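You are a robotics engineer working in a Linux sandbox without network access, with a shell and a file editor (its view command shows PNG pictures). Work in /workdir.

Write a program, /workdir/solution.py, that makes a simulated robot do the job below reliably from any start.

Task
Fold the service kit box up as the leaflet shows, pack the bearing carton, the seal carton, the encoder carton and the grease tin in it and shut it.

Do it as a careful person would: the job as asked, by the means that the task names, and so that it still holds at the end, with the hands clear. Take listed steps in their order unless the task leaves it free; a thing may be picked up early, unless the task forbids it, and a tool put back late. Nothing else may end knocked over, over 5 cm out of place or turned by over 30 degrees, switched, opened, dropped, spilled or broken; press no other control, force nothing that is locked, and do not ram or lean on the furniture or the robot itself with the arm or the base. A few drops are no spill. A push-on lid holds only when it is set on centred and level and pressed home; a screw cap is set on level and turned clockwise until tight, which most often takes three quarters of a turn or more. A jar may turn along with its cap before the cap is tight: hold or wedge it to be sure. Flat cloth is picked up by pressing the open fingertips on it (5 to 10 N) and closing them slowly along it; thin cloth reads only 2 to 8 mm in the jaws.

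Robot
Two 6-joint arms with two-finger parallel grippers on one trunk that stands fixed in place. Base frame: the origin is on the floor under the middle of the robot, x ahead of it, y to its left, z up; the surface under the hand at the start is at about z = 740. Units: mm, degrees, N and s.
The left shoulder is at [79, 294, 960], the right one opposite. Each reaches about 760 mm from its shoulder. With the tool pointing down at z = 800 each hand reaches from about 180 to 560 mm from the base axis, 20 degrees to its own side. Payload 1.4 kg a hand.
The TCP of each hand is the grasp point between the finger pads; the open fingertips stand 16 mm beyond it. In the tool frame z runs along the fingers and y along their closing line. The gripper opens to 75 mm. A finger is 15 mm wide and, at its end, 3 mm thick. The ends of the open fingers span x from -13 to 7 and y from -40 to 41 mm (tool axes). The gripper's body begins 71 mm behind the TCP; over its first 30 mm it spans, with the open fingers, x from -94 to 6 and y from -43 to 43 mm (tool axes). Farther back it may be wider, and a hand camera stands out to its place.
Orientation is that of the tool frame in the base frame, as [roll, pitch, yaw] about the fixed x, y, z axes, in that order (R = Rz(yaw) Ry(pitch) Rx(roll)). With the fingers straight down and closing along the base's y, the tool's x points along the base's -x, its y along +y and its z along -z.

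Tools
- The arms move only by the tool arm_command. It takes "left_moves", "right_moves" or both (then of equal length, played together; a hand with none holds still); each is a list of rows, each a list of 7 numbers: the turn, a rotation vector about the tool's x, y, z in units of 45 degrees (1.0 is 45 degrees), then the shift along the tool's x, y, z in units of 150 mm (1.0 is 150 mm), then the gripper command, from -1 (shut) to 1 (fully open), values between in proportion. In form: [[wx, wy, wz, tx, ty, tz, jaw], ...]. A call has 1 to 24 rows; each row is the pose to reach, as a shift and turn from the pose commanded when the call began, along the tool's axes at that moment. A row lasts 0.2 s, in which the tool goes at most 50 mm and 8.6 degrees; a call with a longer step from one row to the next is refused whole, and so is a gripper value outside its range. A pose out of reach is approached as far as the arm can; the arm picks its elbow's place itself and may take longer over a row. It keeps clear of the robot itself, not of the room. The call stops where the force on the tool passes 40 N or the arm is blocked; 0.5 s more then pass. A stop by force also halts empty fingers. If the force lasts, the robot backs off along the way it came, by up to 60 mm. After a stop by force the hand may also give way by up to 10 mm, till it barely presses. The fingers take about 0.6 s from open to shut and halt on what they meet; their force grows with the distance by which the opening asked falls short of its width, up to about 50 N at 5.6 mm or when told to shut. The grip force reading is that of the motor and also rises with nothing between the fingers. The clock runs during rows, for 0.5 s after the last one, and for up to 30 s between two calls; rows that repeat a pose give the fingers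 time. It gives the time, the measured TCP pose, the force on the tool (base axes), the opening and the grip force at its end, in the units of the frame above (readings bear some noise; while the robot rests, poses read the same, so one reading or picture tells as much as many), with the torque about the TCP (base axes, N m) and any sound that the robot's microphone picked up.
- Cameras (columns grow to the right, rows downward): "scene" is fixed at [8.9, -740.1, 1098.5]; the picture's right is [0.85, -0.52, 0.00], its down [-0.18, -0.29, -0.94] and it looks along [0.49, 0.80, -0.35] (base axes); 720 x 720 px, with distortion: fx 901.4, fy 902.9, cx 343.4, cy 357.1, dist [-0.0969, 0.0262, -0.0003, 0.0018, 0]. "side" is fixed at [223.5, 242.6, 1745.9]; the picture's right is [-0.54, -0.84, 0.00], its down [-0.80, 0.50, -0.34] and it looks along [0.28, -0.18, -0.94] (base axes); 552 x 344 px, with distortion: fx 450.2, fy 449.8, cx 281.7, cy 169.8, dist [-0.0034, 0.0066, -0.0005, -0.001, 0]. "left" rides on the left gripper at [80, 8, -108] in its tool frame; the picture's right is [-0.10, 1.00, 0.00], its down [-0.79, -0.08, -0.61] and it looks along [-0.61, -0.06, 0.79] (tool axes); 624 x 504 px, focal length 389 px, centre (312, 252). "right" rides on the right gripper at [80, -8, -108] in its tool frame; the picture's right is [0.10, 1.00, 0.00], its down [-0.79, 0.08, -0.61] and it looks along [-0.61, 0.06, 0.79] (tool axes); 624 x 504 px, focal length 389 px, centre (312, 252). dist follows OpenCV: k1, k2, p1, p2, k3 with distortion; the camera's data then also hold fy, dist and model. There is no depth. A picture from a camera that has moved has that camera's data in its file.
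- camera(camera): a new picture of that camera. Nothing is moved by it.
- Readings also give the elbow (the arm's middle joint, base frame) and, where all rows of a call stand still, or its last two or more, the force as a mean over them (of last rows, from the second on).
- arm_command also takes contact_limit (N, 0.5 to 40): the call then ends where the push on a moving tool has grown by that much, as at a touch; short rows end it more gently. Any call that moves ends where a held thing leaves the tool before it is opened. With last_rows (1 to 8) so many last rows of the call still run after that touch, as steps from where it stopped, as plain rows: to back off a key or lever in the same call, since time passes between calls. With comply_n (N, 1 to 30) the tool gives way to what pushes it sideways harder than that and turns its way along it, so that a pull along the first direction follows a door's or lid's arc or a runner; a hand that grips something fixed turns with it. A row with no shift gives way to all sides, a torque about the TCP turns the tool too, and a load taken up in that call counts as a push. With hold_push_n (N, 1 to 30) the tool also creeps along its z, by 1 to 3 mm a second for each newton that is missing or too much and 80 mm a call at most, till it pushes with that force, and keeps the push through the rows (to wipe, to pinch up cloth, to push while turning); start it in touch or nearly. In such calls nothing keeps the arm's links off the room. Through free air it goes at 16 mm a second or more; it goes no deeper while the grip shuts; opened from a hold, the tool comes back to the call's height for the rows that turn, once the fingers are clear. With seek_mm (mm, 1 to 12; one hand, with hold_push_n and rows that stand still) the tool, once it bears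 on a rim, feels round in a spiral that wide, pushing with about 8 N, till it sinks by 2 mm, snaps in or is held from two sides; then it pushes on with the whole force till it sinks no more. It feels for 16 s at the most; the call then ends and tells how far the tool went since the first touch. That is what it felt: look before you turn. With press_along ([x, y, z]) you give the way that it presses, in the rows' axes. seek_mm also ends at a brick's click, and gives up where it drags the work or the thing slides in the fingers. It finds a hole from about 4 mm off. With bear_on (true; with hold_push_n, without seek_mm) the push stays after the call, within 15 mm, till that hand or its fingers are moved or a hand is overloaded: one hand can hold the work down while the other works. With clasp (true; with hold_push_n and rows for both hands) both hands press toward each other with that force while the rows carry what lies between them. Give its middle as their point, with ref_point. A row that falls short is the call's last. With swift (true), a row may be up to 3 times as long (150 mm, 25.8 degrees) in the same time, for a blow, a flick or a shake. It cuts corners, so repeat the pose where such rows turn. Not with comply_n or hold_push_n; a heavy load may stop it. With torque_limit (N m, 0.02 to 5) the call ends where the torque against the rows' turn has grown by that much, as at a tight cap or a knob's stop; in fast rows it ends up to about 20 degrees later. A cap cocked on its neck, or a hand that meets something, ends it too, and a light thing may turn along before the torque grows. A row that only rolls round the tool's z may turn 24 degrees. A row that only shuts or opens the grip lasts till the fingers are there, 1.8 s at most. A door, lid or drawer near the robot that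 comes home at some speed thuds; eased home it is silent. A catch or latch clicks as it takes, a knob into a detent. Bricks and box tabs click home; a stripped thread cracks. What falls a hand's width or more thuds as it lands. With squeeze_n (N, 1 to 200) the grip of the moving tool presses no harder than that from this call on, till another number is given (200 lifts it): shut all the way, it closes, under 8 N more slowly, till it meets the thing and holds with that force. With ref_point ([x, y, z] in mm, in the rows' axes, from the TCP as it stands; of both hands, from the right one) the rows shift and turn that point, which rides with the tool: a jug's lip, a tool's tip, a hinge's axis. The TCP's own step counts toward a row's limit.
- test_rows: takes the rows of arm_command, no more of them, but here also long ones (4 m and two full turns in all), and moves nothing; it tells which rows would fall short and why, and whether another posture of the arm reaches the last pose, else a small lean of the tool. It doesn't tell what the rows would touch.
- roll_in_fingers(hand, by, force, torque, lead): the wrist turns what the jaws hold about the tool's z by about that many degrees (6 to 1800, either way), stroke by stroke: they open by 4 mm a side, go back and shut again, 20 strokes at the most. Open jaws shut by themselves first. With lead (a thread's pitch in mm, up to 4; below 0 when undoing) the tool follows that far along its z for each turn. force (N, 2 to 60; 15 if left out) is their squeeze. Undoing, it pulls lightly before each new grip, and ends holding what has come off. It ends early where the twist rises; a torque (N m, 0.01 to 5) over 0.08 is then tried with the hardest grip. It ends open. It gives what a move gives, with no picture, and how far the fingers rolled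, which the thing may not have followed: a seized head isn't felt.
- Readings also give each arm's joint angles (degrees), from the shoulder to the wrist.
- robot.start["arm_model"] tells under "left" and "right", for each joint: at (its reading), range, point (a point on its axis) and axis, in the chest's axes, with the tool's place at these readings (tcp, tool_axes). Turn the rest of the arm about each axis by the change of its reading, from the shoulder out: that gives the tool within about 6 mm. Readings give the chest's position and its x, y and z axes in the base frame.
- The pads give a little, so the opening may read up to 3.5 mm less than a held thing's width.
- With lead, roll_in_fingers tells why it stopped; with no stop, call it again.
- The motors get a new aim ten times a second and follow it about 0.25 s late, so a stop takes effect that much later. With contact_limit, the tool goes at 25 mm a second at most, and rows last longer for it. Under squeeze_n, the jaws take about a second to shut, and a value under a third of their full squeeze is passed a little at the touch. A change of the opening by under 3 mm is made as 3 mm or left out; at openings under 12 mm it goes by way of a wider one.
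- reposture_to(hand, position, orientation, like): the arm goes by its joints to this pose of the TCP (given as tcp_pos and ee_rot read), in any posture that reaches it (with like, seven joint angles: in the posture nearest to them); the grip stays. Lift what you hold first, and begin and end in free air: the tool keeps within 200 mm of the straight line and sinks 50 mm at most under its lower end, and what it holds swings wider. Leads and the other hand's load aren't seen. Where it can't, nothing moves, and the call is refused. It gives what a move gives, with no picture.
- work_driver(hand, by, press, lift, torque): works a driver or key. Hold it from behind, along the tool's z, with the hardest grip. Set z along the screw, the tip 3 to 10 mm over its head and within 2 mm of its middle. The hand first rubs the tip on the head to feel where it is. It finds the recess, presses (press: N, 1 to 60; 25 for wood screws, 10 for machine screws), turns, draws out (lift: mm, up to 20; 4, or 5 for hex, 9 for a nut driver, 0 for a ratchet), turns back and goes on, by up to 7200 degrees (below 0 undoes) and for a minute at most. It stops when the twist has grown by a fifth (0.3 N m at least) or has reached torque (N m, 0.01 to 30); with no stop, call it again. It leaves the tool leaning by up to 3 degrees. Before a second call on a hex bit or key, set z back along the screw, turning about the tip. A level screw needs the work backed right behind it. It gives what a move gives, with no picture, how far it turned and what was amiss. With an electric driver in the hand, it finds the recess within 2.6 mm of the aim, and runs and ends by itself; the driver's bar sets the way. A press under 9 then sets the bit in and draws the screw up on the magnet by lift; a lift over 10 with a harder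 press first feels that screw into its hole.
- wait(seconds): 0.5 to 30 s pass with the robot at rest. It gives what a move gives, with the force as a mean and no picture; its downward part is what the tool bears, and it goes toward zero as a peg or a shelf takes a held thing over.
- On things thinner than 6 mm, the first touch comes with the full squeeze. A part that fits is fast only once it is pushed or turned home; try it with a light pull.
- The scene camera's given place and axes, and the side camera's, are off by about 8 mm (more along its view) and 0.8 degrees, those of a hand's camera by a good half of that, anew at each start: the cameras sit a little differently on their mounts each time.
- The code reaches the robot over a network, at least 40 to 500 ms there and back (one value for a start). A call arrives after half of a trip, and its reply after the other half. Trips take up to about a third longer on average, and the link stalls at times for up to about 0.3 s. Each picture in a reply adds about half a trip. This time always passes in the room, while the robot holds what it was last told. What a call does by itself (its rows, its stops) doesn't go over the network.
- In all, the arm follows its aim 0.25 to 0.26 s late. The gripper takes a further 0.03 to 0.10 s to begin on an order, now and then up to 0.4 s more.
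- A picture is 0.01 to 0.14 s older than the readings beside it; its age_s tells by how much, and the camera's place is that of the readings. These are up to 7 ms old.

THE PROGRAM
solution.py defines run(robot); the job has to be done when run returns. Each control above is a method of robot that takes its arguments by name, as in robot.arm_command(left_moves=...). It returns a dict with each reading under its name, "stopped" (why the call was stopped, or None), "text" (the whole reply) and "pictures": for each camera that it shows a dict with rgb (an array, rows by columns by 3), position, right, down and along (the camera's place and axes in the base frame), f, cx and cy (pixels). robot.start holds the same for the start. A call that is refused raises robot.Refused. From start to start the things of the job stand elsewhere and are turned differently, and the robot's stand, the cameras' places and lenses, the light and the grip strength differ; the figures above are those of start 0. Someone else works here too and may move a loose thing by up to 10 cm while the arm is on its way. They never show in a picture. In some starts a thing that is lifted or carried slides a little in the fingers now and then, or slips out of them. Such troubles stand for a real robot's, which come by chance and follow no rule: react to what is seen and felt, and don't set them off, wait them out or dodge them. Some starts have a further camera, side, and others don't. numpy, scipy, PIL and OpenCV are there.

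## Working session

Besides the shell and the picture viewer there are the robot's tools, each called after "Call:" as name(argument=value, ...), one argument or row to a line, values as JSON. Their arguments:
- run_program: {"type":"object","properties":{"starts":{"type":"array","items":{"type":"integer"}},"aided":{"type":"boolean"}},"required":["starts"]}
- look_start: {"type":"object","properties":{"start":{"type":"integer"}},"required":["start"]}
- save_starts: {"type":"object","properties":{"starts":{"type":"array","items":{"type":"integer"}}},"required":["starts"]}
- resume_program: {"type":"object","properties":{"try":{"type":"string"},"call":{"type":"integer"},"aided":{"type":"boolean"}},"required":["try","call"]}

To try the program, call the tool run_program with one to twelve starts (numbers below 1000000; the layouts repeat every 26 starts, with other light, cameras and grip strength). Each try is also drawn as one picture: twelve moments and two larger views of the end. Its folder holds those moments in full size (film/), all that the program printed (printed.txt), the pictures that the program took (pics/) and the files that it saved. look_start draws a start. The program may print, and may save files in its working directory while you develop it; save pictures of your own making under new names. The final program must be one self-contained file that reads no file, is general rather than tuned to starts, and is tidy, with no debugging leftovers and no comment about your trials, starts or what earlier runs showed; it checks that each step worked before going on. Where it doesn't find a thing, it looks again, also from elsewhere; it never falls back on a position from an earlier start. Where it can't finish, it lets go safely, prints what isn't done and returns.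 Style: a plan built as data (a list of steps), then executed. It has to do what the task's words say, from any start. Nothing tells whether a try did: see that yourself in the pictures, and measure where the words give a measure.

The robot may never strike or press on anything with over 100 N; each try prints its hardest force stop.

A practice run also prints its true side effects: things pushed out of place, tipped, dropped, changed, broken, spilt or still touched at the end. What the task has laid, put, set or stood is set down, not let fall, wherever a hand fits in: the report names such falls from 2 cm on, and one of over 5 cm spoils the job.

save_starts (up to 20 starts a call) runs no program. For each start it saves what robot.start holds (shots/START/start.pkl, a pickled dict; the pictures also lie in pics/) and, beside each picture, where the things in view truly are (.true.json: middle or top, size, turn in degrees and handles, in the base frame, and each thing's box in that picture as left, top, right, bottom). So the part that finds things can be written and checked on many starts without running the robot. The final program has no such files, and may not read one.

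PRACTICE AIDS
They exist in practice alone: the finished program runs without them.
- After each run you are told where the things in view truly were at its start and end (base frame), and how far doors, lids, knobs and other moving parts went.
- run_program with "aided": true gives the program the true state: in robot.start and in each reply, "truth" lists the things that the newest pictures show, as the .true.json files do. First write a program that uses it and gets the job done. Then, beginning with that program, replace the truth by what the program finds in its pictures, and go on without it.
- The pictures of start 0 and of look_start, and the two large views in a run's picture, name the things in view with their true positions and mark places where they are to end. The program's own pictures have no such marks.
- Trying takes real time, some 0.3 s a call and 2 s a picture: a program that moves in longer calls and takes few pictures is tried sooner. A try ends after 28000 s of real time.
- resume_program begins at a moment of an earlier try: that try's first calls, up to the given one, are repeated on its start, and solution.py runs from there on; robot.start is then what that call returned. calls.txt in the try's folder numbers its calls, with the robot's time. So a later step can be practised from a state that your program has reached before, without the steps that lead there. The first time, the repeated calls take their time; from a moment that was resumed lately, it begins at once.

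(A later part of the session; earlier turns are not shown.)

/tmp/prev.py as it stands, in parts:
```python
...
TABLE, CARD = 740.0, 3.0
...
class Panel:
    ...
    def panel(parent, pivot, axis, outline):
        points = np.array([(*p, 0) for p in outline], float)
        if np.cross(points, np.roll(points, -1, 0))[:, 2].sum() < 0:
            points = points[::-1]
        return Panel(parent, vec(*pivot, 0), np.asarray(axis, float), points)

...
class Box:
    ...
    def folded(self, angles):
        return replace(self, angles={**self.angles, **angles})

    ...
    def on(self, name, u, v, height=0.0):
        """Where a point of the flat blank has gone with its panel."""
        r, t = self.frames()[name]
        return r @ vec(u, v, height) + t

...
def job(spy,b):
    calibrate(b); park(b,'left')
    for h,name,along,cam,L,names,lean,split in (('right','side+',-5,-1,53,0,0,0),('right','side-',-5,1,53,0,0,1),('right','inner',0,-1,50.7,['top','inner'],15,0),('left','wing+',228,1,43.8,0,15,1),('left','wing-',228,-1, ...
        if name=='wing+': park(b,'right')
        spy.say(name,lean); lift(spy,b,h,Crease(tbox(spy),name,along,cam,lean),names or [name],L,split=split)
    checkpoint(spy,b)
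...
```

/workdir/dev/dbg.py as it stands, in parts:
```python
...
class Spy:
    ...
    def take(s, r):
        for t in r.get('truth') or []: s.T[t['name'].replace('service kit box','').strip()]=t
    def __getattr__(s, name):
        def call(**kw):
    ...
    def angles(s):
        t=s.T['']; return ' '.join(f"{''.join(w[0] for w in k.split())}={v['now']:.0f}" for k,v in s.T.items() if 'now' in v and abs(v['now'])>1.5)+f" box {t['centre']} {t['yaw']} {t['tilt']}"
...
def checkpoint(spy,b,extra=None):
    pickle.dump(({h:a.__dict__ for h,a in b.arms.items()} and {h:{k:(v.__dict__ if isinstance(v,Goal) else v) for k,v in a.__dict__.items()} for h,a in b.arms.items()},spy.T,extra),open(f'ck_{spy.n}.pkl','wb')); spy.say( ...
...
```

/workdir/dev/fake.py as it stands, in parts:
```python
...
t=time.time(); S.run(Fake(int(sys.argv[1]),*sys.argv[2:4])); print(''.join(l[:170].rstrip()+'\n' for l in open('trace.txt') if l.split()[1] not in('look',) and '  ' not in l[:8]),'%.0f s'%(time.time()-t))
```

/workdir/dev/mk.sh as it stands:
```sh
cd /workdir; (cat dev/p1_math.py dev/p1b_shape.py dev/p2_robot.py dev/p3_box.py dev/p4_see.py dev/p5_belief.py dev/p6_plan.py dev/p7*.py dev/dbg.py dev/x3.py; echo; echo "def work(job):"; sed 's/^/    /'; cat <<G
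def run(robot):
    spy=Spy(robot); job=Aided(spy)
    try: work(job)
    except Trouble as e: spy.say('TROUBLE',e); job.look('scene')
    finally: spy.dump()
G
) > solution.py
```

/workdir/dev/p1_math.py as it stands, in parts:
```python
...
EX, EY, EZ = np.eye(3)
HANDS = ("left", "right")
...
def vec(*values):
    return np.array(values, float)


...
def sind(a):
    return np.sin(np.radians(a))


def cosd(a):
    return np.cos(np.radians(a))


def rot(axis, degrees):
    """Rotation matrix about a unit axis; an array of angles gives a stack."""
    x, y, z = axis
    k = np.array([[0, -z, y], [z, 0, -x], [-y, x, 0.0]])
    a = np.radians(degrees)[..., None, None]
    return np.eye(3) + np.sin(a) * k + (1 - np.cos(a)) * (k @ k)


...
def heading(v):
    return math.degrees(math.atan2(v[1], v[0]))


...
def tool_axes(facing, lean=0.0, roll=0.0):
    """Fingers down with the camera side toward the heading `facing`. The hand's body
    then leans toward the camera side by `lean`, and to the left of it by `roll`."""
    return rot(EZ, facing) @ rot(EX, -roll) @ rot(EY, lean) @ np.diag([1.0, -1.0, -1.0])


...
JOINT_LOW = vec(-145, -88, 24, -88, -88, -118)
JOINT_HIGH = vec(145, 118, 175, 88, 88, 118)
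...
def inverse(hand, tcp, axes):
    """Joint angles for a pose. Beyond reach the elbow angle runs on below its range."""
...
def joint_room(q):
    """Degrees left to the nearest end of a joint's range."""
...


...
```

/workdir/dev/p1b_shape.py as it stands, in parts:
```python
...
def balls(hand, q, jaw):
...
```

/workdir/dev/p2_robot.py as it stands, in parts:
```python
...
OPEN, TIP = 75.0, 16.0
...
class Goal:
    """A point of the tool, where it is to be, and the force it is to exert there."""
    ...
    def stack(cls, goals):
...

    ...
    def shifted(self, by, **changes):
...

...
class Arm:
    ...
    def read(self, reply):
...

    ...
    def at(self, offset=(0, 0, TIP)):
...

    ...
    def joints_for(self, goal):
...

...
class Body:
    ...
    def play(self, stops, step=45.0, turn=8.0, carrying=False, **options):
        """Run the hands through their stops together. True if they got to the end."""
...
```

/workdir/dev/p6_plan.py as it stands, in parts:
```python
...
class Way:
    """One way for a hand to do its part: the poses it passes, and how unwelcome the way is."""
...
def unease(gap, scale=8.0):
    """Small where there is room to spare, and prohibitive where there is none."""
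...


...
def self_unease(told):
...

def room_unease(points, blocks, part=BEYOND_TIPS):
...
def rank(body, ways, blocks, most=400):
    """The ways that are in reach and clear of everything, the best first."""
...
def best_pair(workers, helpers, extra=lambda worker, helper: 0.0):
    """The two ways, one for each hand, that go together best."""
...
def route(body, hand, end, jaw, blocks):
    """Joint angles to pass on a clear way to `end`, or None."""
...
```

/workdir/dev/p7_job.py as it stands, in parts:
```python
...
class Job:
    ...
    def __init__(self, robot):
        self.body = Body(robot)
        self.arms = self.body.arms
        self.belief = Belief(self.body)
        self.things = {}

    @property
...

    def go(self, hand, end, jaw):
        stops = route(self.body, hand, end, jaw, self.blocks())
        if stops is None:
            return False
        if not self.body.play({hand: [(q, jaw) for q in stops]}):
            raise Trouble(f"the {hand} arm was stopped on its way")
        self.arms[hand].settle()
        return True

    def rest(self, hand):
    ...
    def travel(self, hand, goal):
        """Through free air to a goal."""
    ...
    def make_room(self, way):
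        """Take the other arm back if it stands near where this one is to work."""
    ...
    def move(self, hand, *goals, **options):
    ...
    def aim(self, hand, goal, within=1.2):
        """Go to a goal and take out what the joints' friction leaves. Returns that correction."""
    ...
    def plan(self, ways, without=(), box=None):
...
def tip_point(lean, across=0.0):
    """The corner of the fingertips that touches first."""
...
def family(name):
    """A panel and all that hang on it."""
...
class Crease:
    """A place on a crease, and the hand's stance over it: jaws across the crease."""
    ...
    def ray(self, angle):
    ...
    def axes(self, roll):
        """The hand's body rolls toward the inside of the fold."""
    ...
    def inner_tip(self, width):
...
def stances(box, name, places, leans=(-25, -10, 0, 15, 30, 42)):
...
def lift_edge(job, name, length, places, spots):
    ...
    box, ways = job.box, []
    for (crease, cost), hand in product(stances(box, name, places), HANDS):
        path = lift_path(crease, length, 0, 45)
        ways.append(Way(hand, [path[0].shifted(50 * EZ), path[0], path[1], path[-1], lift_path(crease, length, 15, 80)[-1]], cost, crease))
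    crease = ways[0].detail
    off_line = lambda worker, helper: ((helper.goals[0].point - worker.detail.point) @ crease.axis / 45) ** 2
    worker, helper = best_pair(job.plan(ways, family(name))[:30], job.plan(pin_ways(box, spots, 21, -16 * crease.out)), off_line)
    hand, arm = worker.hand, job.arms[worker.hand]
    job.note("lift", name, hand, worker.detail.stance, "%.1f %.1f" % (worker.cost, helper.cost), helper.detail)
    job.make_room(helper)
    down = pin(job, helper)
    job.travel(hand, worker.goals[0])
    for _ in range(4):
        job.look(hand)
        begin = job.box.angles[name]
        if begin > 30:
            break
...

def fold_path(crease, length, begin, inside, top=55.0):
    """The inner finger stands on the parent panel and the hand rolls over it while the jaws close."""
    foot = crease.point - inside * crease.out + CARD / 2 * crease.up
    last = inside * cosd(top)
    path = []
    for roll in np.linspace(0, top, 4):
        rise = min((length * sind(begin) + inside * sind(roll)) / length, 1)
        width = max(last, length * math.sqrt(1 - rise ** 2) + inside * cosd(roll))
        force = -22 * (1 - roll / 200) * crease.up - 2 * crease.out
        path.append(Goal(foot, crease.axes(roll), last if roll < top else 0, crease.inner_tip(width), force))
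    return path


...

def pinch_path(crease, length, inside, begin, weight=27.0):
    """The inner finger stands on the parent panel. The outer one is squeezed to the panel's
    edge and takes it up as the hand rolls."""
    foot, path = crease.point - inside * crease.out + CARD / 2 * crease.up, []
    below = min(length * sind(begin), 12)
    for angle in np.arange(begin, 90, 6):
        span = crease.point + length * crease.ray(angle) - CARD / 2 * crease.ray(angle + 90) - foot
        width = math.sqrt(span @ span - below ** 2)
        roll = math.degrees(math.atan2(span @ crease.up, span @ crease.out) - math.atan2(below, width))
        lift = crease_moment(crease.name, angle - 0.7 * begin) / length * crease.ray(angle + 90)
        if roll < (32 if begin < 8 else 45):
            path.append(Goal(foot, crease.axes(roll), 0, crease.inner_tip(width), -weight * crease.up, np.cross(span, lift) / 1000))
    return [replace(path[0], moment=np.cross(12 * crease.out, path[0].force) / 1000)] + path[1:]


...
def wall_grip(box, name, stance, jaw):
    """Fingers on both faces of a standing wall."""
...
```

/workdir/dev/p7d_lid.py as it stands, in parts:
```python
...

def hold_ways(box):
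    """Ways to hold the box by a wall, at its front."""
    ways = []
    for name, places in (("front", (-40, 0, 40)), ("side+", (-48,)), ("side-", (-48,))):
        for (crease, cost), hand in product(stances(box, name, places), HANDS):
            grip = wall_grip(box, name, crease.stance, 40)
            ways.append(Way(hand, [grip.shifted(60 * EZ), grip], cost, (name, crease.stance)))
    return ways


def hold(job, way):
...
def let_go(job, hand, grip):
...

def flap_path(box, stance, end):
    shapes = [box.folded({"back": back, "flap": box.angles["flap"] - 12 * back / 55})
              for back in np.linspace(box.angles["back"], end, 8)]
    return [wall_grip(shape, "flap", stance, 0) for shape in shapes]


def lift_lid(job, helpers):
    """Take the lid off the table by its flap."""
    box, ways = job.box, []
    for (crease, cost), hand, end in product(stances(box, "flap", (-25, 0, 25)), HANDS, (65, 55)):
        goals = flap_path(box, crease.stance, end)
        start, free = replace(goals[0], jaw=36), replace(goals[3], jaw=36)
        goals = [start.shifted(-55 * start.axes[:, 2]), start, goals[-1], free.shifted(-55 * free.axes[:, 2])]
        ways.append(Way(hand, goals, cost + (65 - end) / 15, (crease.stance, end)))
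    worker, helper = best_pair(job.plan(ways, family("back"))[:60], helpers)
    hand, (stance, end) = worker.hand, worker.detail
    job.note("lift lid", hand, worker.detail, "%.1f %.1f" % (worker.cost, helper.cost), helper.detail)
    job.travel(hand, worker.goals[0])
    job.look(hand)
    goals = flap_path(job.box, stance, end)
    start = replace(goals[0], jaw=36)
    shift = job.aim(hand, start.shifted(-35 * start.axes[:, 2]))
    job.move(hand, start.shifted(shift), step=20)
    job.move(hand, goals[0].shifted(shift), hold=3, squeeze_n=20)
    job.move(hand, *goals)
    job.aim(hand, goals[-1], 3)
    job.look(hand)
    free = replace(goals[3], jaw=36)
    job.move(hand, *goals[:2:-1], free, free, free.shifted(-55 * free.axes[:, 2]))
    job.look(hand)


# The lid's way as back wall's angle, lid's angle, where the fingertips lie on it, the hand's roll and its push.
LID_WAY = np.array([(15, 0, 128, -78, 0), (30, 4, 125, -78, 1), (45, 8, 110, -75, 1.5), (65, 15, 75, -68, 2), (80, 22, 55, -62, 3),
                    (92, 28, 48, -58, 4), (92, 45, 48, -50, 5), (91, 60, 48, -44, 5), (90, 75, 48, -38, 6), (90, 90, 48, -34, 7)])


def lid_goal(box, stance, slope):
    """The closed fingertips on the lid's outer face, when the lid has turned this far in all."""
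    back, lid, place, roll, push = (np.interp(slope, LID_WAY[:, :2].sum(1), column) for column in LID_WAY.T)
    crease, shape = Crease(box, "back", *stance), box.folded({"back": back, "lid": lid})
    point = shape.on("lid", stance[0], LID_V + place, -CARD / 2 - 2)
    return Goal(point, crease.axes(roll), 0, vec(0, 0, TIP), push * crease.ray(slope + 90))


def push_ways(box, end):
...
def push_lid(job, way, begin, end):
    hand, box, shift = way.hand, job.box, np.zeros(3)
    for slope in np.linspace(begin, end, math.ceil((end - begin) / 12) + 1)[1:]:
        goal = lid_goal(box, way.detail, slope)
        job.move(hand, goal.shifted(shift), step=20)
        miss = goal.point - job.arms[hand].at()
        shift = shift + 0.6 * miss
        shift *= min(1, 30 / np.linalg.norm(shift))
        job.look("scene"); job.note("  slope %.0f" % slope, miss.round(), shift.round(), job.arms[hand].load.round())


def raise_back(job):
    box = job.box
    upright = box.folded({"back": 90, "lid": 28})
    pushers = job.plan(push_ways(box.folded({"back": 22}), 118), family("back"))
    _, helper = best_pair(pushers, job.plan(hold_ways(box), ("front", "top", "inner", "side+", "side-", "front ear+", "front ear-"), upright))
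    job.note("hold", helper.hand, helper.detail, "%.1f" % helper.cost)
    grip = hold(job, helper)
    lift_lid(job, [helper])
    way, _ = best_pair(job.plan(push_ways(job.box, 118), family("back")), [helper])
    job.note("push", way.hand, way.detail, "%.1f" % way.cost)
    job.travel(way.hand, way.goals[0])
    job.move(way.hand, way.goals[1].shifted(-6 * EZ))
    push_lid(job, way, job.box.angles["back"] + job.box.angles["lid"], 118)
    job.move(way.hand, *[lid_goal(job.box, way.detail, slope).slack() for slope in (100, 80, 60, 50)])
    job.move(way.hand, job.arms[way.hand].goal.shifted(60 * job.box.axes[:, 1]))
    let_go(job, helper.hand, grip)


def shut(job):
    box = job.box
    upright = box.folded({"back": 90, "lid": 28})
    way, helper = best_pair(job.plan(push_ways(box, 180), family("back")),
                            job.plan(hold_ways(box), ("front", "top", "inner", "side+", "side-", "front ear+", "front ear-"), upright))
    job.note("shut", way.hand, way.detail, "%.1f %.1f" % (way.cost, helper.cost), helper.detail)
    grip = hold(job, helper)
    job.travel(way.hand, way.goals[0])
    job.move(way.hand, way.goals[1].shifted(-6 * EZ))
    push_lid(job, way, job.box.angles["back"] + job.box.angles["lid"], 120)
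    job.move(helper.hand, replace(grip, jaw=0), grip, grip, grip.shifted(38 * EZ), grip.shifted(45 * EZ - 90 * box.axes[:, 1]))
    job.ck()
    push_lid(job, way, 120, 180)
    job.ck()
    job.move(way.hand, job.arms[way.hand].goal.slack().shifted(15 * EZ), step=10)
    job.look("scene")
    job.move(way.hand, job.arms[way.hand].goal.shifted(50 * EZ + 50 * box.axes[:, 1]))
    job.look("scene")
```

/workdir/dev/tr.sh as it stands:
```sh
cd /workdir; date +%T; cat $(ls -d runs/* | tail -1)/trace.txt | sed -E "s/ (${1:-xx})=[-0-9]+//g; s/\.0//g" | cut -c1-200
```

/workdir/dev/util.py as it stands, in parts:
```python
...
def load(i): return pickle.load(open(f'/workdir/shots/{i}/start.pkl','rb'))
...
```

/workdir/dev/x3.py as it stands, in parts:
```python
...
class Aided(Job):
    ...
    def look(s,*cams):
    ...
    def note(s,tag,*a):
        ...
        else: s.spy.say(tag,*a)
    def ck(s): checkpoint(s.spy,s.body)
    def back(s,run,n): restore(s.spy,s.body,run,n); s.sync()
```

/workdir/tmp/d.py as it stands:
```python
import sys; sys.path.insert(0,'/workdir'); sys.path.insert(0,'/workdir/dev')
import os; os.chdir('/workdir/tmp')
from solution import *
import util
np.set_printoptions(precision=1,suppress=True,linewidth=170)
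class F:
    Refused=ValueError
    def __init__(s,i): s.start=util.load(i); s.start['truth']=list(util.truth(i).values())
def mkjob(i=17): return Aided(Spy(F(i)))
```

```bash
cd /workdir; python3 - <<'E'
p='dev/p7_job.py'; s=open(p).read()
a=s.index("def fold_path("); b=s.index("def pinch_path")
s=s[:a]+'''def overfold(rest):
    """How far a crease has to go for it to spring back to `rest`."""
    return rest / 0.65 + 17


def fold_path(crease, length, inside, begin, end):
    """The inner finger stands on the parent panel. The jaws close on the panel, first on its edge and then
    on its outer face, so that their opening sets its angle."""
    foot, path = crease.point - inside * crease.out + CARD / 2 * crease.up, []
    for angle in np.linspace(begin, end, 9):
        roll = np.interp(angle, (begin, max(begin + 35, 110), 150, 172), (0, 38, 38, 30))
        line, face = crease.ray(roll), crease.ray(angle - 90)
        width = ((crease.point - foot) @ face + CARD / 2) / (line @ face) + 1.5 * sind(roll)
        if angle - roll < 90:
            width = (crease.point + length * crease.ray(angle) + CARD / 2 * face - foot) @ line
        width = min(width, OPEN)
        path.append(Goal(foot, crease.axes(roll), width - 1.5, crease.inner_tip(width), -20 * crease.up - 3 * crease.out))
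    return path


def fold_over(job, name, length, places, rest):
    """Fold a panel that has been started far enough for it to stay at `rest`."""
    box, ways = job.box, []
    reach_in = lambda begin: min(OPEN - 8 - length * cosd(begin), 48)
    above = lambda crease, foot, height: Goal(foot + height * crease.up, crease.axes(0), OPEN, crease.inner_tip(OPEN))
    for (crease, cost), hand in product(stances(box, name, places), HANDS):
        first, last = (fold_path(crease, length, reach_in(begin), begin, 150) for begin in (35, 75))
        ways.append(Way(hand, [above(crease, first[0].point, 70), first[0], first[-1], last[0], last[-1]], cost, crease.stance))
    way = job.plan(ways, family(name))[0]
    hand, arm = way.hand, job.arms[way.hand]
    job.note("fold", name, hand, way.detail, "%.1f" % way.cost)
    job.make_room(way)
    job.travel(hand, way.goals[0])
    more = 0
    for _ in range(4):
        job.look(hand)
        begin = job.box.angles[name]
        if begin > rest - 3:
            return
        crease, inside = Crease(job.box, name, *way.detail), reach_in(begin)
        end = overfold(rest) + more if inside > 42 else 135
        foot = fold_path(crease, length, inside, begin, end)[0].point
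        stand = above(crease, foot + job.aim(hand, above(crease, foot, length * sind(begin) + 8)) * (1, 1, 0), 0)
        job.move(hand, stand, replace(stand, force=-10 * crease.up), step=15, hold=1)
        landed = arm.at(stand.offset)
        path = fold_path(crease, length, (crease.point - landed) @ crease.out, begin, end)
        path = [g.shifted(crease.axis * ((landed - g.point) @ crease.axis)) for g in path]
        job.note("stand", hand, crease)
        job.move(hand, path[0], *path, hold=3, squeeze_n=30)
        job.look(hand); job.note("to %.0f w%.1f" % (end, path[-1].jaw), hand, crease)
        back = [replace(g, force=g.force * share) for g, share in zip(path[-2::-2], (0.9, 0.7, 0.5, 0.3))]
        foot = path[0].point
        job.move(hand, *back[:-1], replace(above(crease, foot, 0), force=-4 * crease.up), above(crease, foot + 6 * crease.out, 10),
                 above(crease, foot + 6 * crease.out, 75))
        more += 4 * (inside > 42)


'''+s[b:]
open(p,'w').write(s)
p='dev/dbg.py'; s=open(p).read()
s=s.replace("""        for t in r.get('truth') or []: s.T[t['name'].replace('service kit box','').strip()]=t
""","""        new={t['name'].replace('service kit box','').strip():t for t in r.get('truth') or []}
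        s.T.update(new)
        if '' in s.T:
            b=s.T['']; R=rot(EZ,b['yaw']); loc=lambda p:(np.array(p)-b['centre'])@R
            for child,parent,k,sg,h in (('lid','back wall',1,1,81.6),('wall top','front wall',1,-1,81.6)):
                if child in new and parent not in new:
                    p=loc(new[child]['pivot']); s.T[parent]={'now':math.degrees(math.atan2(p[2],sg*p[k]-h))}
""")
open(p,'w').write(s)
p='dev/x3.py'; s=open(p).read()
s=s.replace("def ck(s): checkpoint(s.spy,s.body)","def ck(s): checkpoint(s.spy,s.body)")
open(p,'w').write(s)
E
cat > tmp/body.txt <<'E'
job.back('055',410)
fold_over(job,'flap',44.4,(-30,0,30),100)
job.ck()
fold_over(job,'wing-',43.8,(205,228,250),90)
fold_over(job,'wing+',43.8,(205,228,250),90)
job.rest('left'); job.rest('right'); job.look('scene')
job.ck()
E
bash dev/mk.sh < tmp/body.txt; OMP_NUM_THREADS=1 python3 dev/fake.py 17 055 410
```

```text
410 fold flap left (0, -1, 15) 0.2
435 CHECKPOINT 435
435 fold wing- left (250, 1, 15) 0.3
460 fold wing+ left (250, -1, -10) 1.1
487 CHECKPOINT 487
 4 s
```

Call:
resume_program(
  try="055_start17",
  call=410,
  aided=true,
)

```text
start 17: the program ran to its end; ended at 783 s after 56 calls; force stops 0; side effects: none; picture: runs/057_start17/film.png
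truly, at the start (base frame, mm): service kit box middle [391.0, -77.0, 741.0], turned 0.0 degrees; bearing carton middle [302.0, -438.0, 748.0], turned 109.0 degrees; service kit box inside top [391.0, -75.0, 743.0], turned 0.0 degrees; seal carton middle [438.0, -441.0, 748.0], turned -105.0 degrees; encoder carton middle [551.0, 367.0, 749.0], turned 67.0 degrees; grease tin middle [265.0, 311.0, 749.0], turned 45.0 degrees; service kit box left back ear middle [273.0, 31.0, 741.0], turned to 0.0 degrees (shut 90.0, open 0.0); service kit box left lid wing middle [284.0, 138.0, 741.0], turned to 0.0 degrees (shut 90.0, open 0.0); service kit box back wall middle [391.0, 31.0, 741.0], turned to -0.0 degrees (shut 90.0, open 0.0); service kit box left side middle [272.0, -76.0, 741.0], turned to 0.0 degrees (shut 90.0, open 0.0); service kit box lid middle [391.0, 134.0, 741.0], turned to 0.0 degrees (shut 90.0, open 0.0); service kit box left front ear middle [272.0, -184.0, 741.0], turned to -0.0 degrees (shut 90.0, open 0.0); service kit box front wall middle [390.0, -185.0, 741.0], turned to -0.0 degrees (shut 90.0, open 0.0); service kit box wall top middle [390.0, -215.0, 741.0], turned to -0.0 degrees (shut 90.0, open 0.0); service kit box inner wall middle [390.0, -244.0, 741.0], turned to -0.0 degrees (shut 90.0, open 0.0); service kit box lid flap middle [391.0, 233.0, 741.0], turned to 0.0 degrees (shut 90.0, open 0.0)
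truly, at the end (base frame, mm): service kit box middle [394.0, -106.0, 742.0], turned 2.0 degrees; bearing carton middle [302.0, -438.0, 748.0], turned 109.0 degrees; service kit box inside top [393.0, -105.0, 743.0], turned 2.0 degrees; seal carton middle [438.0, -441.0, 748.0], turned -105.0 degrees; encoder carton middle [551.0, 367.0, 749.0], turned 67.0 degrees; grease tin middle [265.0, 311.0, 749.0], turned 45.0 degrees; service kit box wall top middle [397.0, -185.0, 795.0], turned to 80.3 degrees (shut 90.0, open 0.0); service kit box lid flap middle [382.0, 178.0, 763.0], turned to 97.5 degrees (shut 90.0, open 0.0); service kit box front wall middle [397.0, -188.0, 768.0], turned to 89.6 degrees (shut 90.0, open 0.0); service kit box inner wall middle [396.0, -181.0, 770.0], turned to 98.8 degrees (shut 90.0, open 0.0); service kit box left side middle [303.0, -110.0, 768.0], turned to 91.1 degrees (shut 90.0, open 0.0); service kit box left lid wing middle [298.0, 105.0, 762.0], turned to 89.6 degrees (shut 90.0, open 0.0); service kit box lid middle [385.0, 105.0, 741.0], turned to 0.0 degrees (shut 90.0, open 0.0); service kit box right lid wing middle [472.0, 111.0, 762.0], turned to 88.9 degrees (shut 90.0, open 0.0); service kit box right side middle [485.0, -103.0, 768.0], turned to 90.6 degrees (shut 90.0, open 0.0); service kit box left back ear middle [329.0, -31.0, 767.0], turned to 89.9 degrees (shut 90.0, open 0.0)
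truly, parts that move: service kit box left back ear turns from 90 (shut) to 0 (open) degrees: 0 at the start, 0 to 90.1 on the way, 89.9 at the end; service kit box left lid wing turns from 90 (shut) to 0 (open) degrees: 0 at the start, 0 to 156.8 on the way, 89.6 at the end; service kit box back wall turns from 90 (shut) to 0 (open) degrees: -0 at the start, -0.1 to -0 on the way, -0 at the end; service kit box left side turns from 90 (shut) to 0 (open) degrees: 0 at the start, 0 to 91.2 on the way, 91.1 at the end; service kit box lid turns from 90 (shut) to 0 (open) degrees: 0 at the start, 0 to 0 on the way, 0 at the end; service kit box left front ear turns from 90 (shut) to 0 (open) degrees: -0 at the start, -0 to 89.6 on the way, 89.6 at the end; service kit box front wall turns from 90 (shut) to 0 (open) degrees: -0 at the start, -0 to 89.6 on the way, 89.6 at the end; service kit box wall top turns from 90 (shut) to 0 (open) degrees: -0 at the start, -0 to 80.4 on the way, 80.3 at the end
```

```bash
cd /workdir; bash dev/tr.sh 'lfe|rfe|fw|wt|iw|lbe|rbe|ls|rs'
```

```text
04:13:08
410 fold flap left (0, -1, 15) 0.2
412 look llw=81 lf=68 rlw=85 box [395, -105, 742] 2 0 t=699/1
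416    stand out (28,-4) in (-47,-3) ph-1 w75 S0 [-1, 0, 10] 28mm 6° | [2, 1, 1] llw=81 lf=68 rlw=85 [395, -105, 741] 2
418 look llw=81 lf=171 rlw=85 box [395, -105, 741] 2 0 t=708/5
418    to 171 w11.1 out (-39,2) in (-48,-3) ph30 w10 S0 [3, 1, 16] 50mm 9° | [0, 0, 0] llw=81 lf=171 rlw=85 [395, -105, 741] 2
420 look llw=81 lf=90 rlw=85 box [395, -105, 741] 2 0 t=711/7
424    stand out (26,-5) in (-49,-3) ph-1 w75 S0 [1, 0, 10] 28mm 6° | [2, 0, 1] llw=81 lf=90 rlw=85 [395, -105, 741] 2
426 look llw=81 lf=172 rlw=85 box [395, -105, 741] 2 0 t=721/11
426    to 175 w6.8 out (-44,1) in (-50,-3) ph30 w7 S4 [1, 3, 16] 50mm 9° | [1, 0, 1] llw=81 lf=172 rlw=85 [395, -105, 741] 2
428 look llw=81 lf=98 rlw=85 box [395, -105, 741] 2 0 t=725/13
428 CHECKPOINT 428
428 fold wing- left (228, 1, 15) 0.3
430 look llw=81 lf=98 rlw=85 box [395, -105, 741] 2 0 t=728/15
434    stand out (30,-2) in (-45,-3) ph1 w75 S0 [-3, 1, 11] 24mm 5° | [1, 0, 0] llw=81 lf=98 rlw=85 [395, -105, 742] 2
436 look llw=152 lf=98 rlw=85 box [394, -105, 742] 2 0 t=737/18
436    to 155 w21 out (-25,11) in (-42,-2) ph37 w21 S0 [2, -1, 16] 50mm 9° | [1, 0, 0] llw=152 lf=98 rlw=85 [394, -105, 742] 2
438 look llw=86 lf=98 rlw=85 box [394, -105, 742] 2 0 t=741/20
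442    stand out (28,-2) in (-47,-3) ph1 w75 S0 [0, 0, 11] 24mm 5° | [1, 0, 0] llw=86 lf=98 rlw=85 [394, -105, 742] 2
444 look llw=157 lf=98 rlw=85 box [394, -105, 742] 2 0 t=750/24
444    to 159 w19.6 out (-29,9) in (-44,-2) ph36 w19 S0 [3, -1, 15] 48mm 9° | [2, 0, 0] llw=157 lf=98 rlw=85 [394, -105, 742] 2
446 look llw=90 lf=98 rlw=85 box [394, -105, 742] 2 0 t=753/25
446 fold wing+ left (250, -1, -10) 1.1
448 look llw=90 lf=98 rlw=85 box [394, -105, 742] 2 0 t=755/27
452    stand out (30,-3) in (-45,-2) ph-1 w75 S0 [4, -2, 10] 23mm 2° | [1, 0, 0] llw=90 lf=98 rlw=85 [394, -105, 742] 2
454 look llw=90 lf=98 rlw=153 box [394, -105, 742] 2 0 t=764/30
454    to 155 w20.9 out (-30,7) in (-46,-5) ph36 w20 S0 [1, 2, 18] 87mm 18° | [0, 0, 1] llw=90 lf=98 rlw=153 [394, -105, 742] 2
456 look llw=90 lf=98 rlw=86 box [394, -106, 742] 2 0 t=768/32
460    stand out (27,-3) in (-47,-2) ph-1 w75 S0 [-4, 2, 10] 22mm 2° | [0, 0, 0] llw=90 lf=98 rlw=86 [394, -106, 742] 2
462 look llw=90 lf=98 rlw=155 box [394, -106, 742] 2 0 t=777/36
462    to 159 w19.8 out (-32,6) in (-48,-5) ph35 w20 S0 [0, 2, 21] 87mm 18° | [1, 0, 0] llw=90 lf=98 rlw=155 [394, -106, 742] 2
464 look llw=90 lf=98 rlw=89 box [394, -106, 742] 2 0 t=780/37
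466 look llw=90 lf=98 rlw=89 box [394, -106, 742] 2 0 t=783/39
466 CHECKPOINT 466
```

```bash
cd /workdir; python3 - <<'E'
p='dev/p7d_lid.py'; s=open(p).read()
a=s.index("# The lid's way as"); b=s.index("def lid_goal")
s=s[:a]+'''# The lid's way as back wall's angle, lid's angle, where the fingertips lie on it, the hand's roll and its push.
LID_WAY = np.array([(10, 0, 118, -78, 0), (30, 4, 118, -78, 1), (50, 9, 119, -70, 1.5), (92, 13, 122, -48, 2),
                    (92, 45, 124, -36, 2.5), (90, 75, 126, -26, 3), (90, 90, 127, -22, 3)])


'''+s[b:]
s=s.replace('"lid": 28})\n    pushers','"lid": 15})\n    pushers').replace('118), family','104), family').replace('job.box.angles["lid"], 118)','job.box.angles["lid"], 104)').replace("for slope in (100, 80, 60, 50)","for slope in (85, 70, 55, 42)")
s=s.replace('job.look("scene"); job.note("  slope','job.look("side"); job.note("  slope')
open(p,'w').write(s)
p='dev/p7_job.py'; s=open(p).read()
s=s.replace('''    def go(self, hand, end, jaw):
        stops = route(self.body, hand, end, jaw, self.blocks())
        if stops is None:
            return False
        if not self.body.play({hand: [(q, jaw) for q in stops]}):''','''    def go(self, hand, end, jaw):
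        held = self.held.get(hand)
        blocks = [replace(b, half=b.half + 22 * bool(held)) for b in self.blocks([held])]
        stops = route(self.body, hand, end, 50 if held else jaw, blocks)
        if stops is None:
            return False
        if not self.body.play({hand: [(q, jaw) for q in stops]}, carrying=bool(held)):''')
s=s.replace("self.things = {}\n","self.things, self.held = {}, {}\n")
open(p,'w').write(s)
E
cat > dev/p7e_pack.py <<'E'


# ------------------------------------------------------------------ packing

CELLS = ((-39, 33), (39, 33), (-39, -25), (39, -25))


def grasp(block, turn, lean, jaw):
    """The jaws across a thing, their lowest corner just over what it stands on."""
    foot = block.centre - (block.half[2] - 4) * EZ
    return Goal(foot, tool_axes(heading(block.axes[:, 0]) + turn, lean), jaw, tip_point(lean))


def pack(job, name, cell):
    box, thing, round_ = job.box, job.things[name], "tin" in name
    picks, places = [], []
    for turn, lean, hand in product(range(0, 360, 30 if round_ else 90), (-20, 0, 15, 30, 42), HANDS):
        width = 2 * thing.half[int(round_ or turn % 180 == 0)]
        if width < 55:
            down = grasp(thing, turn, lean, OPEN)
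            picks.append(Way(hand, [down.shifted(85 * EZ), down], abs(lean - 5) / 60, (turn, lean, width)))
    for facing, lean, hand in product(range(0, 360, 90), (-20, 0, 15, 30, 42), HANDS):
        down = Goal(box.at(*cell, 4), tool_axes(box.yaw + facing, lean), 60, tip_point(lean))
        places.append(Way(hand, [down.shifted(85 * EZ), down], 0.5 * ("encoder" in name and facing % 180 > 0), (facing, lean)))
    pairs = [(a, b) for a in job.plan(picks, [name]) for b in job.plan(places, [name]) if a.hand == b.hand and a.detail[1] == b.detail[1]]
    pick, place = min(pairs, key=lambda pair: pair[0].cost + pair[1].cost)
    hand, arm, (turn, lean, width) = pick.hand, job.arms[pick.hand], pick.detail
    job.note("pack", name, hand, pick.detail, place.detail, "%.1f %.1f" % (pick.cost, place.cost))
    job.make_room(place)
    job.travel(hand, pick.goals[0])
    job.look(hand)
    down = grasp(job.things[name], turn, lean, OPEN)
    down = down.shifted(job.aim(hand, down.shifted(24 * EZ)))
    job.move(hand, down, step=15)
    job.move(hand, replace(down, jaw=0), hold=3, squeeze_n=25)
    job.note("  gripped", arm.width, width, arm.at(down.offset).round(), arm.load.round(1))
    job.held[hand] = name
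    job.move(hand, down.shifted(85 * EZ, jaw=0), carrying=True)
    job.travel(hand, replace(place.goals[0], jaw=0))
    job.look(hand)
    down = replace(place.goals[1], point=job.box.at(*cell, 4), jaw=0)
    down = down.shifted(job.aim(hand, down.shifted(60 * EZ)))
    job.move(hand, down.shifted(10 * EZ), replace(down, force=-5 * EZ), step=15, carrying=True)
    job.note("  set", arm.width, (arm.at(down.offset) - job.box.at(*cell, 4)).round(), arm.load.round(1))
    job.held[hand] = None
    job.move(hand, replace(down, jaw=width + 12), hold=2)
    job.move(hand, down.shifted(85 * EZ, jaw=width + 12))
    job.look(hand)
    job.note("  at", ((job.things[name].centre - job.box.at(0, 0)) @ job.box.axes).round())
E
cat > tmp/body.txt <<'E'
job.back('057',466)
raise_back(job)
job.rest('left'); job.rest('right'); job.look('scene')
job.ck()
for name,cell in zip(('encoder carton','grease tin','seal carton','bearing carton'),CELLS): pack(job,name,cell)
job.rest('left'); job.rest('right'); job.look('scene','side')
job.ck()
E
bash dev/mk.sh < tmp/body.txt; OMP_NUM_THREADS=1 python3 dev/fake.py 17 057 466
```

```text
466 hold right ('front', (40, 1, 15)) 0.1
472 lift lid left ((25, -1, 42), 55) 1.5 0.1 ('front', (40, 1, 15))
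482 TROUBLE it is out of reach
 2 s
```

```bash
cd /workdir; python3 - <<'E'
p='dev/p7d_lid.py'; s=open(p).read()
s=s.replace('''free.shifted(-55 * free.axes[:, 2]))
    job.look(hand)''','''free.shifted(-55 * free.axes[:, 2]))
    job.look("side")''')
open(p,'w').write(s)
E
bash dev/mk.sh < tmp/body.txt
```

```text
(no output)
```

Call:
resume_program(
  try="057_start17",
  call=466,
  aided=true,
)

```text
start 17: the program ran to its end; ended at 814 s after 22 calls; force stops 0; side effects: sk box front is still touched; sk box inner is still touched; picture: runs/058_start17/film.png
truly, at the start (base frame, mm): service kit box middle [391.0, -77.0, 741.0], turned 0.0 degrees; bearing carton middle [302.0, -438.0, 748.0], turned 109.0 degrees; service kit box inside top [391.0, -75.0, 743.0], turned 0.0 degrees; seal carton middle [438.0, -441.0, 748.0], turned -105.0 degrees; encoder carton middle [551.0, 367.0, 749.0], turned 67.0 degrees; grease tin middle [265.0, 311.0, 749.0], turned 45.0 degrees; service kit box left back ear middle [273.0, 31.0, 741.0], turned to 0.0 degrees (shut 90.0, open 0.0); service kit box left lid wing middle [284.0, 138.0, 741.0], turned to 0.0 degrees (shut 90.0, open 0.0); service kit box back wall middle [391.0, 31.0, 741.0], turned to -0.0 degrees (shut 90.0, open 0.0); service kit box left side middle [272.0, -76.0, 741.0], turned to 0.0 degrees (shut 90.0, open 0.0); service kit box lid middle [391.0, 134.0, 741.0], turned to 0.0 degrees (shut 90.0, open 0.0); service kit box left front ear middle [272.0, -184.0, 741.0], turned to -0.0 degrees (shut 90.0, open 0.0); service kit box front wall middle [390.0, -185.0, 741.0], turned to -0.0 degrees (shut 90.0, open 0.0); service kit box wall top middle [390.0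, -215.0, 741.0], turned to -0.0 degrees (shut 90.0, open 0.0); service kit box inner wall middle [390.0, -244.0, 741.0], turned to -0.0 degrees (shut 90.0, open 0.0); service kit box lid flap middle [391.0, 233.0, 741.0], turned to 0.0 degrees (shut 90.0, open 0.0)
truly, at the end (base frame, mm): service kit box middle [394.0, -109.0, 741.0], turned 2.0 degrees; bearing carton middle [302.0, -438.0, 748.0], turned 109.0 degrees; service kit box inside top [394.0, -107.0, 743.0], turned 2.0 degrees; seal carton middle [438.0, -441.0, 748.0], turned -105.0 degrees; encoder carton middle [551.0, 367.0, 749.0], turned 67.0 degrees; grease tin middle [265.0, 311.0, 749.0], turned 45.0 degrees; service kit box inner wall middle [396.0, -184.0, 770.0], turned to 100.7 degrees (shut 90.0, open 0.0); service kit box front wall middle [397.0, -190.0, 768.0], turned to 90.2 degrees (shut 90.0, open 0.0); service kit box wall top middle [397.0, -187.0, 795.0], turned to 79.7 degrees (shut 90.0, open 0.0); service kit box right side middle [485.0, -106.0, 768.0], turned to 90.5 degrees (shut 90.0, open 0.0); service kit box lid flap middle [385.0, 169.0, 804.0], turned to 93.0 degrees (shut 90.0, open 0.0); service kit box left lid wing middle [300.0, 96.0, 789.0], turned to 89.6 degrees (shut 90.0, open 0.0); service kit box lid middle [387.0, 100.0, 768.0], turned to -1.0 degrees (shut 90.0, open 0.0); service kit box left side middle [303.0, -112.0, 768.0], turned to 91.0 degrees (shut 90.0, open 0.0); service kit box right lid wing middle [474.0, 102.0, 789.0], turned to 88.9 degrees (shut 90.0, open 0.0); service kit box right back ear middle [453.0, -29.0, 768.0], turned to 90.6 degrees (shut 90.0, open 0.0)
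truly, parts that move: service kit box left back ear turns from 90 (shut) to 0 (open) degrees: 0 at the start, 0 to 90.1 on the way, 89.9 at the end; service kit box left lid wing turns from 90 (shut) to 0 (open) degrees: 0 at the start, 0 to 156.8 on the way, 89.6 at the end; service kit box back wall turns from 90 (shut) to 0 (open) degrees: -0 at the start, -0.1 to -0 on the way, 0 at the end; service kit box left side turns from 90 (shut) to 0 (open) degrees: 0 at the start, 0 to 91.2 on the way, 91 at the end; service kit box lid turns from 90 (shut) to 0 (open) degrees: 0 at the start, -1 to 12.6 on the way, -1 at the end; service kit box left front ear turns from 90 (shut) to 0 (open) degrees: -0 at the start, -0 to -0 on the way, -0 at the end; service kit box front wall turns from 90 (shut) to 0 (open) degrees: -0 at the start, -0 to 90.4 on the way, 90.2 at the end; service kit box wall top turns from 90 (shut) to 0 (open) degrees: -0 at the start, -0 to 80.4 on the way, 79.7 at the end
```

```bash
cd /workdir; bash dev/tr.sh 'lfe|rfe|fw|wt|iw|lbe|rbe|ls|rs|llw|rlw'
```

```text
04:16:09
466 hold right ('front', (40, 1, 15)) 0.1
468 look lf=98 box [394, -106, 742] 2 0 t=786/2
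474 lift lid left ((25, -1, 42), 55) 1.5 0.1 ('front', (40, 1, 15))
476 look lf=97 box [394, -109, 741] 2 0 t=796/7
485 look bw=42 l=13 lf=85 box [394, -109, 742] 2 0 t=809/16
487 look bw=13 lf=93 box [394, -109, 741] 2 0 t=813/19
487 TROUBLE it is out of reach
488 look bw=13 lf=93 box [394, -109, 741] 2 0 t=813/20
```

```bash
cd /workdir; python3 - <<'E'
p='dev/p7d_lid.py'; s=open(p).read()
a=s.index("def flap_path("); b=s.index("# The lid's way as")
s=s[:a]+'''def wing_path(box, name, stance, end):
    """The fingers keep their grip on a wing while the back wall goes up to `end`."""
    shapes = [box.folded({"back": back, "lid": min(back / 2, 11)}) for back in np.linspace(box.angles["back"], end, 10)]
    return [wall_grip(shape, name, stance, 0) for shape in shapes]


def raise_back(job):
    """One hand holds the box, the other takes the lid up by a wing."""
    box, ways = job.box, []
    for name in ("wing+", "wing-"):
        for (crease, cost), hand, end in product(stances(box, name, (215, 235), (-25, -10, 15, 30, 42)), HANDS, (90, 75)):
            goals = wing_path(box, name, crease.stance, end)
            start, free = replace(goals[0], jaw=36), replace(goals[4], jaw=36)
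            goals = [start.shifted(55 * EZ), start, goals[7], goals[-1], free.shifted(-45 * free.axes[:, 2])]
            ways.append(Way(hand, goals, (90 - end) / 5, (name, crease.stance, end)))
    upright = box.folded({"back": 90, "lid": 15})
    workers = job.plan(ways, ("wing+", "wing-"))
    job.note([(w.hand, w.detail, round(w.cost, 1)) for w in workers[:8]])
    worker, helper = best_pair(workers, job.plan(hold_ways(box), HELD_PANELS, upright))
    hand = worker.hand
    job.note("raise", hand, worker.detail, "%.1f %.1f" % (worker.cost, helper.cost), helper.detail)
    grip = hold(job, helper)
    job.travel(hand, worker.goals[0])
    job.look(hand)
    goals = wing_path(job.box, *worker.detail)
    start = replace(goals[0], jaw=36)
    shift = job.aim(hand, start.shifted(35 * EZ))
    job.move(hand, start.shifted(shift), step=20)
    job.move(hand, goals[0].shifted(shift), hold=3, squeeze_n=20)
    job.move(hand, *goals)
    job.aim(hand, goals[-1], 3)
    job.look("side")
    free = replace(goals[4], jaw=36)
    job.move(hand, *goals[:3:-1], free, free, free.shifted(-45 * free.axes[:, 2]))
    job.look("side")
    let_go(job, helper.hand, grip)


'''+s[b:]
a=s.rindex("def raise_back("); b=s.index("def shut(")
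s=s[:a]+s[b:]
s=s.replace('def hold_ways(box):','HELD_PANELS = ("front", "top", "inner", "side+", "side-", "front ear+", "front ear-")\n\n\ndef hold_ways(box):')
open(p,'w').write(s)
E
bash dev/mk.sh < tmp/body.txt; OMP_NUM_THREADS=1 python3 dev/fake.py 17 057 466; head -1 tmp/trace.txt | sed 's/np.float64//g'
```

```text
466 TROUBLE it is out of reach
 1 s
466 TROUBLE it is out of reach
```

```bash
cd /workdir; cat >> tmp/d.py <<'E'
def why(job,ways,blocks,n=8):
    out=[]
    for w in ways:
        g=Goal.stack(w.goals); a=job.arms[w.hand]; told=a.joints_for(g); true=inverse(w.hand,g.tcp,g.axes)
        room=joint_room(told); P=balls(w.hand,true,g.jaw); T=balls(w.hand,told,g.jaw)
        su=self_unease(T); ru=room_unease(P,blocks)
        j=np.minimum(told-JOINT_LOW,JOINT_HIGH-told).argmin(-1)
        out.append((unease(room.min()-1,5.)+su.max()+ru.max(),w,room,j,su,ru))
    for c,w,room,j,su,ru in sorted(out,key=lambda o:o[0])[:n]:
        print('%.1f'%c,w.hand,w.detail if not isinstance(w.detail,Crease) else w.detail.stance,'room',room.round(),'j',j+1,'self',su,'env',ru)
E
cat > tmp/e.py <<'E'
from d import *
job=mkjob(); job.back('057',466); box=job.box; ways=[]
for name in ("wing+", "wing-"):
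    for (crease, cost), hand, end in product(stances(box, name, (215, 235), (-25, -10, 15, 30, 42)), HANDS, (90, 75)):
        goals = wing_path(box, name, crease.stance, end)
        start, free = replace(goals[0], jaw=36), replace(goals[4], jaw=36)
        goals = [start.shifted(55 * EZ), start, goals[7], goals[-1], free.shifted(-45 * free.axes[:, 2])]
        ways.append(Way(hand, goals, (90 - end) / 5, (name, crease.stance, end)))
why(job,ways,job.blocks(("wing+", "wing-")),10)
E
cd tmp; OMP_NUM_THREADS=1 python3 e.py
```

```text
35.2 right ('wing-', (215, -1, -10), 75) room [-20. -18.  41.  23.  56.] j [3 3 3 5 4] self [0. 0. 0. 0. 0.] env [0.  0.  0.  0.9 0. ]
40.1 right ('wing-', (235, -1, -10), 75) room [-26. -24.  43.  23.  53.] j [3 3 5 5 4] self [0. 0. 0. 0. 0.] env [0. 0. 0. 0. 0.]
43.9 right ('wing-', (215, 1, 15), 75) room [-29. -29. -11. -13. -13.] j [6 6 6 6 6] self [0. 0. 0. 0. 0.] env [0.  0.  0.  0.5 0. ]
44.6 right ('wing-', (235, 1, 15), 75) room [-30. -31. -13. -14. -15.] j [6 6 6 6 6] self [0. 0. 0. 0. 0.] env [0. 0. 0. 0. 0.]
48.8 right ('wing-', (215, 1, 30), 75) room [-35. -35.  -8.  -2. -16.] j [6 6 6 6 6] self [0. 0. 0. 0. 0.] env [0. 0. 0. 0. 0.]
49.7 right ('wing-', (235, 1, 30), 75) room [-36. -36.  -9.  -2. -18.] j [6 6 6 6 6] self [0. 0. 0. 0. 0.] env [0. 0. 0. 0. 0.]
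49.7 right ('wing-', (235, 1, 30), 90) room [-36. -36.  -4.   5. -15.] j [6 6 6 6 6] self [0. 0. 0. 0. 0.] env [0. 0. 0. 0. 0.]
50.2 right ('wing-', (215, 1, 30), 90) room [-35. -35.  -4.   3. -13.] j [6 6 6 6 6] self [0. 0. 0. 0. 0.] env [0.  0.  0.  1.5 0. ]
50.5 right ('wing-', (215, -1, -25), 75) room [-36. -35.  53.  36.  36.] j [3 3 3 5 4] self [0.1 0.  0.  0.  0. ] env [0. 0. 0. 0. 0.]
50.7 right ('wing-', (215, -1, -25), 90) room [-36. -35.  42.  18.  43.] j [3 3 3 5 4] self [0.1 0.  0.  0.  0. ] env [0.  0.  0.  0.1 0. ]
```

```bash
cd /workdir; cat > tmp/e.py <<'E'
from d import *
job=mkjob(); job.back('057',466); box=job.box.folded({'back':13})
why(job,push_ways(box,104),job.blocks(family("back"),box),6)
E
cd tmp; OMP_NUM_THREADS=1 python3 e.py
```

```text
2.7 left (-30, -1, 10) room [ 8.  9. 11. 23. 40. 56.] j [5 5 5 5 5 5] self [0. 0. 0. 0. 0. 0.] env [1.9 0.4 0.  0.  0.  0. ]
2.7 left (0, -1, 10) room [ 8.  9. 11. 23. 39. 54.] j [5 5 5 5 5 5] self [0. 0. 0. 0. 0. 0.] env [1.9 0.4 0.  0.  0.  0. ]
2.7 left (30, -1, 10) room [ 7.  9. 11. 22. 37. 52.] j [5 5 5 5 5 5] self [0. 0. 0. 0. 0. 0.] env [1.9 0.4 0.  0.  0.  0. ]
3.1 left (30, -1, 25) room [13.  8. 15. 33. 43. 59.] j [5 4 4 3 3 3] self [0. 0. 0. 0. 0. 0.] env [2.4 0.5 0.  0.  0.  0. ]
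5.1 left (0, -1, 25) room [12.  2.  9. 26. 37. 53.] j [5 4 4 3 3 3] self [0. 0. 0. 0. 0. 0.] env [2.4 0.5 0.  0.  0.  0. ]
22.6 left (-30, -1, 25) room [11. -6.  2. 19. 30. 47.] j [5 4 4 3 3 3] self [0.4 0.3 0.3 0.2 0.  0. ] env [2.4 0.5 0.  0.  0.  0. ]
```

```bash
cd /workdir; cat > tmp/e.py <<'E'
from d import *
job=mkjob(); job.back('057',466); box=job.box.folded({'back':13,'lid':-1}); box.centre=vec(394,-109)
why(job,push_ways(box,104),job.blocks(family("back"),box),3)
print(len(rank(job.body,push_ways(box,104),job.blocks(family("back"),box))))
import pickle
L=pickle.load(open('/workdir/runs/058_start17/log.pkl','rb')); print([(t['name'][16:],t.get('now'),t.get('pivot')) for t in L[-2][2]['truth']])
E
cd tmp; OMP_NUM_THREADS=1 python3 e.py
```

```text
14.3 left (-30, -1, 10) room [ 8.  9. 12. 23. 40. 56.] j [5 5 5 5 5 5] self [0. 0. 0. 0. 0. 0.] env [13.5  0.7  0.   0.   0.   0. ]
14.3 left (0, -1, 10) room [ 7.  9. 11. 23. 39. 54.] j [5 5 5 5 5 5] self [0. 0. 0. 0. 0. 0.] env [13.5  0.7  0.   0.   0.   0. ]
14.3 left (30, -1, 10) room [ 7.  9. 11. 22. 37. 52.] j [5 5 5 5 5 5] self [0. 0. 0. 0. 0. 0.] env [13.5  0.7  0.   0.   0.   0. ]
0
[('', None, None), ('', None, None), ('inside', None, None), ('', None, None), ('', None, None), ('', None, None), ('inner wall', 100.7, [396.0, -183.0, 796.0]), ('front wall', 90.2, [397.0, -190.0, 741.0]), ('wall top', 79.7, [397.0, -190.0, 794.0]), ('right side', 90.5, [485.0, -106.0, 741.0]), ('lid flap', 93.0, [384.0, 174.0, 783.0]), ('left lid wing', 89.6, [300.0, 97.0, 768.0]), ('lid', -1.0, [389.0, 25.0, 753.0]), ('left side', 91.0, [302.0, -112.0, 741.0]), ('right lid wing', 88.9, [474.0, 103.0, 768.0]), ('right back ear', 90.6, [482.0, -28.0, 769.0])]
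```

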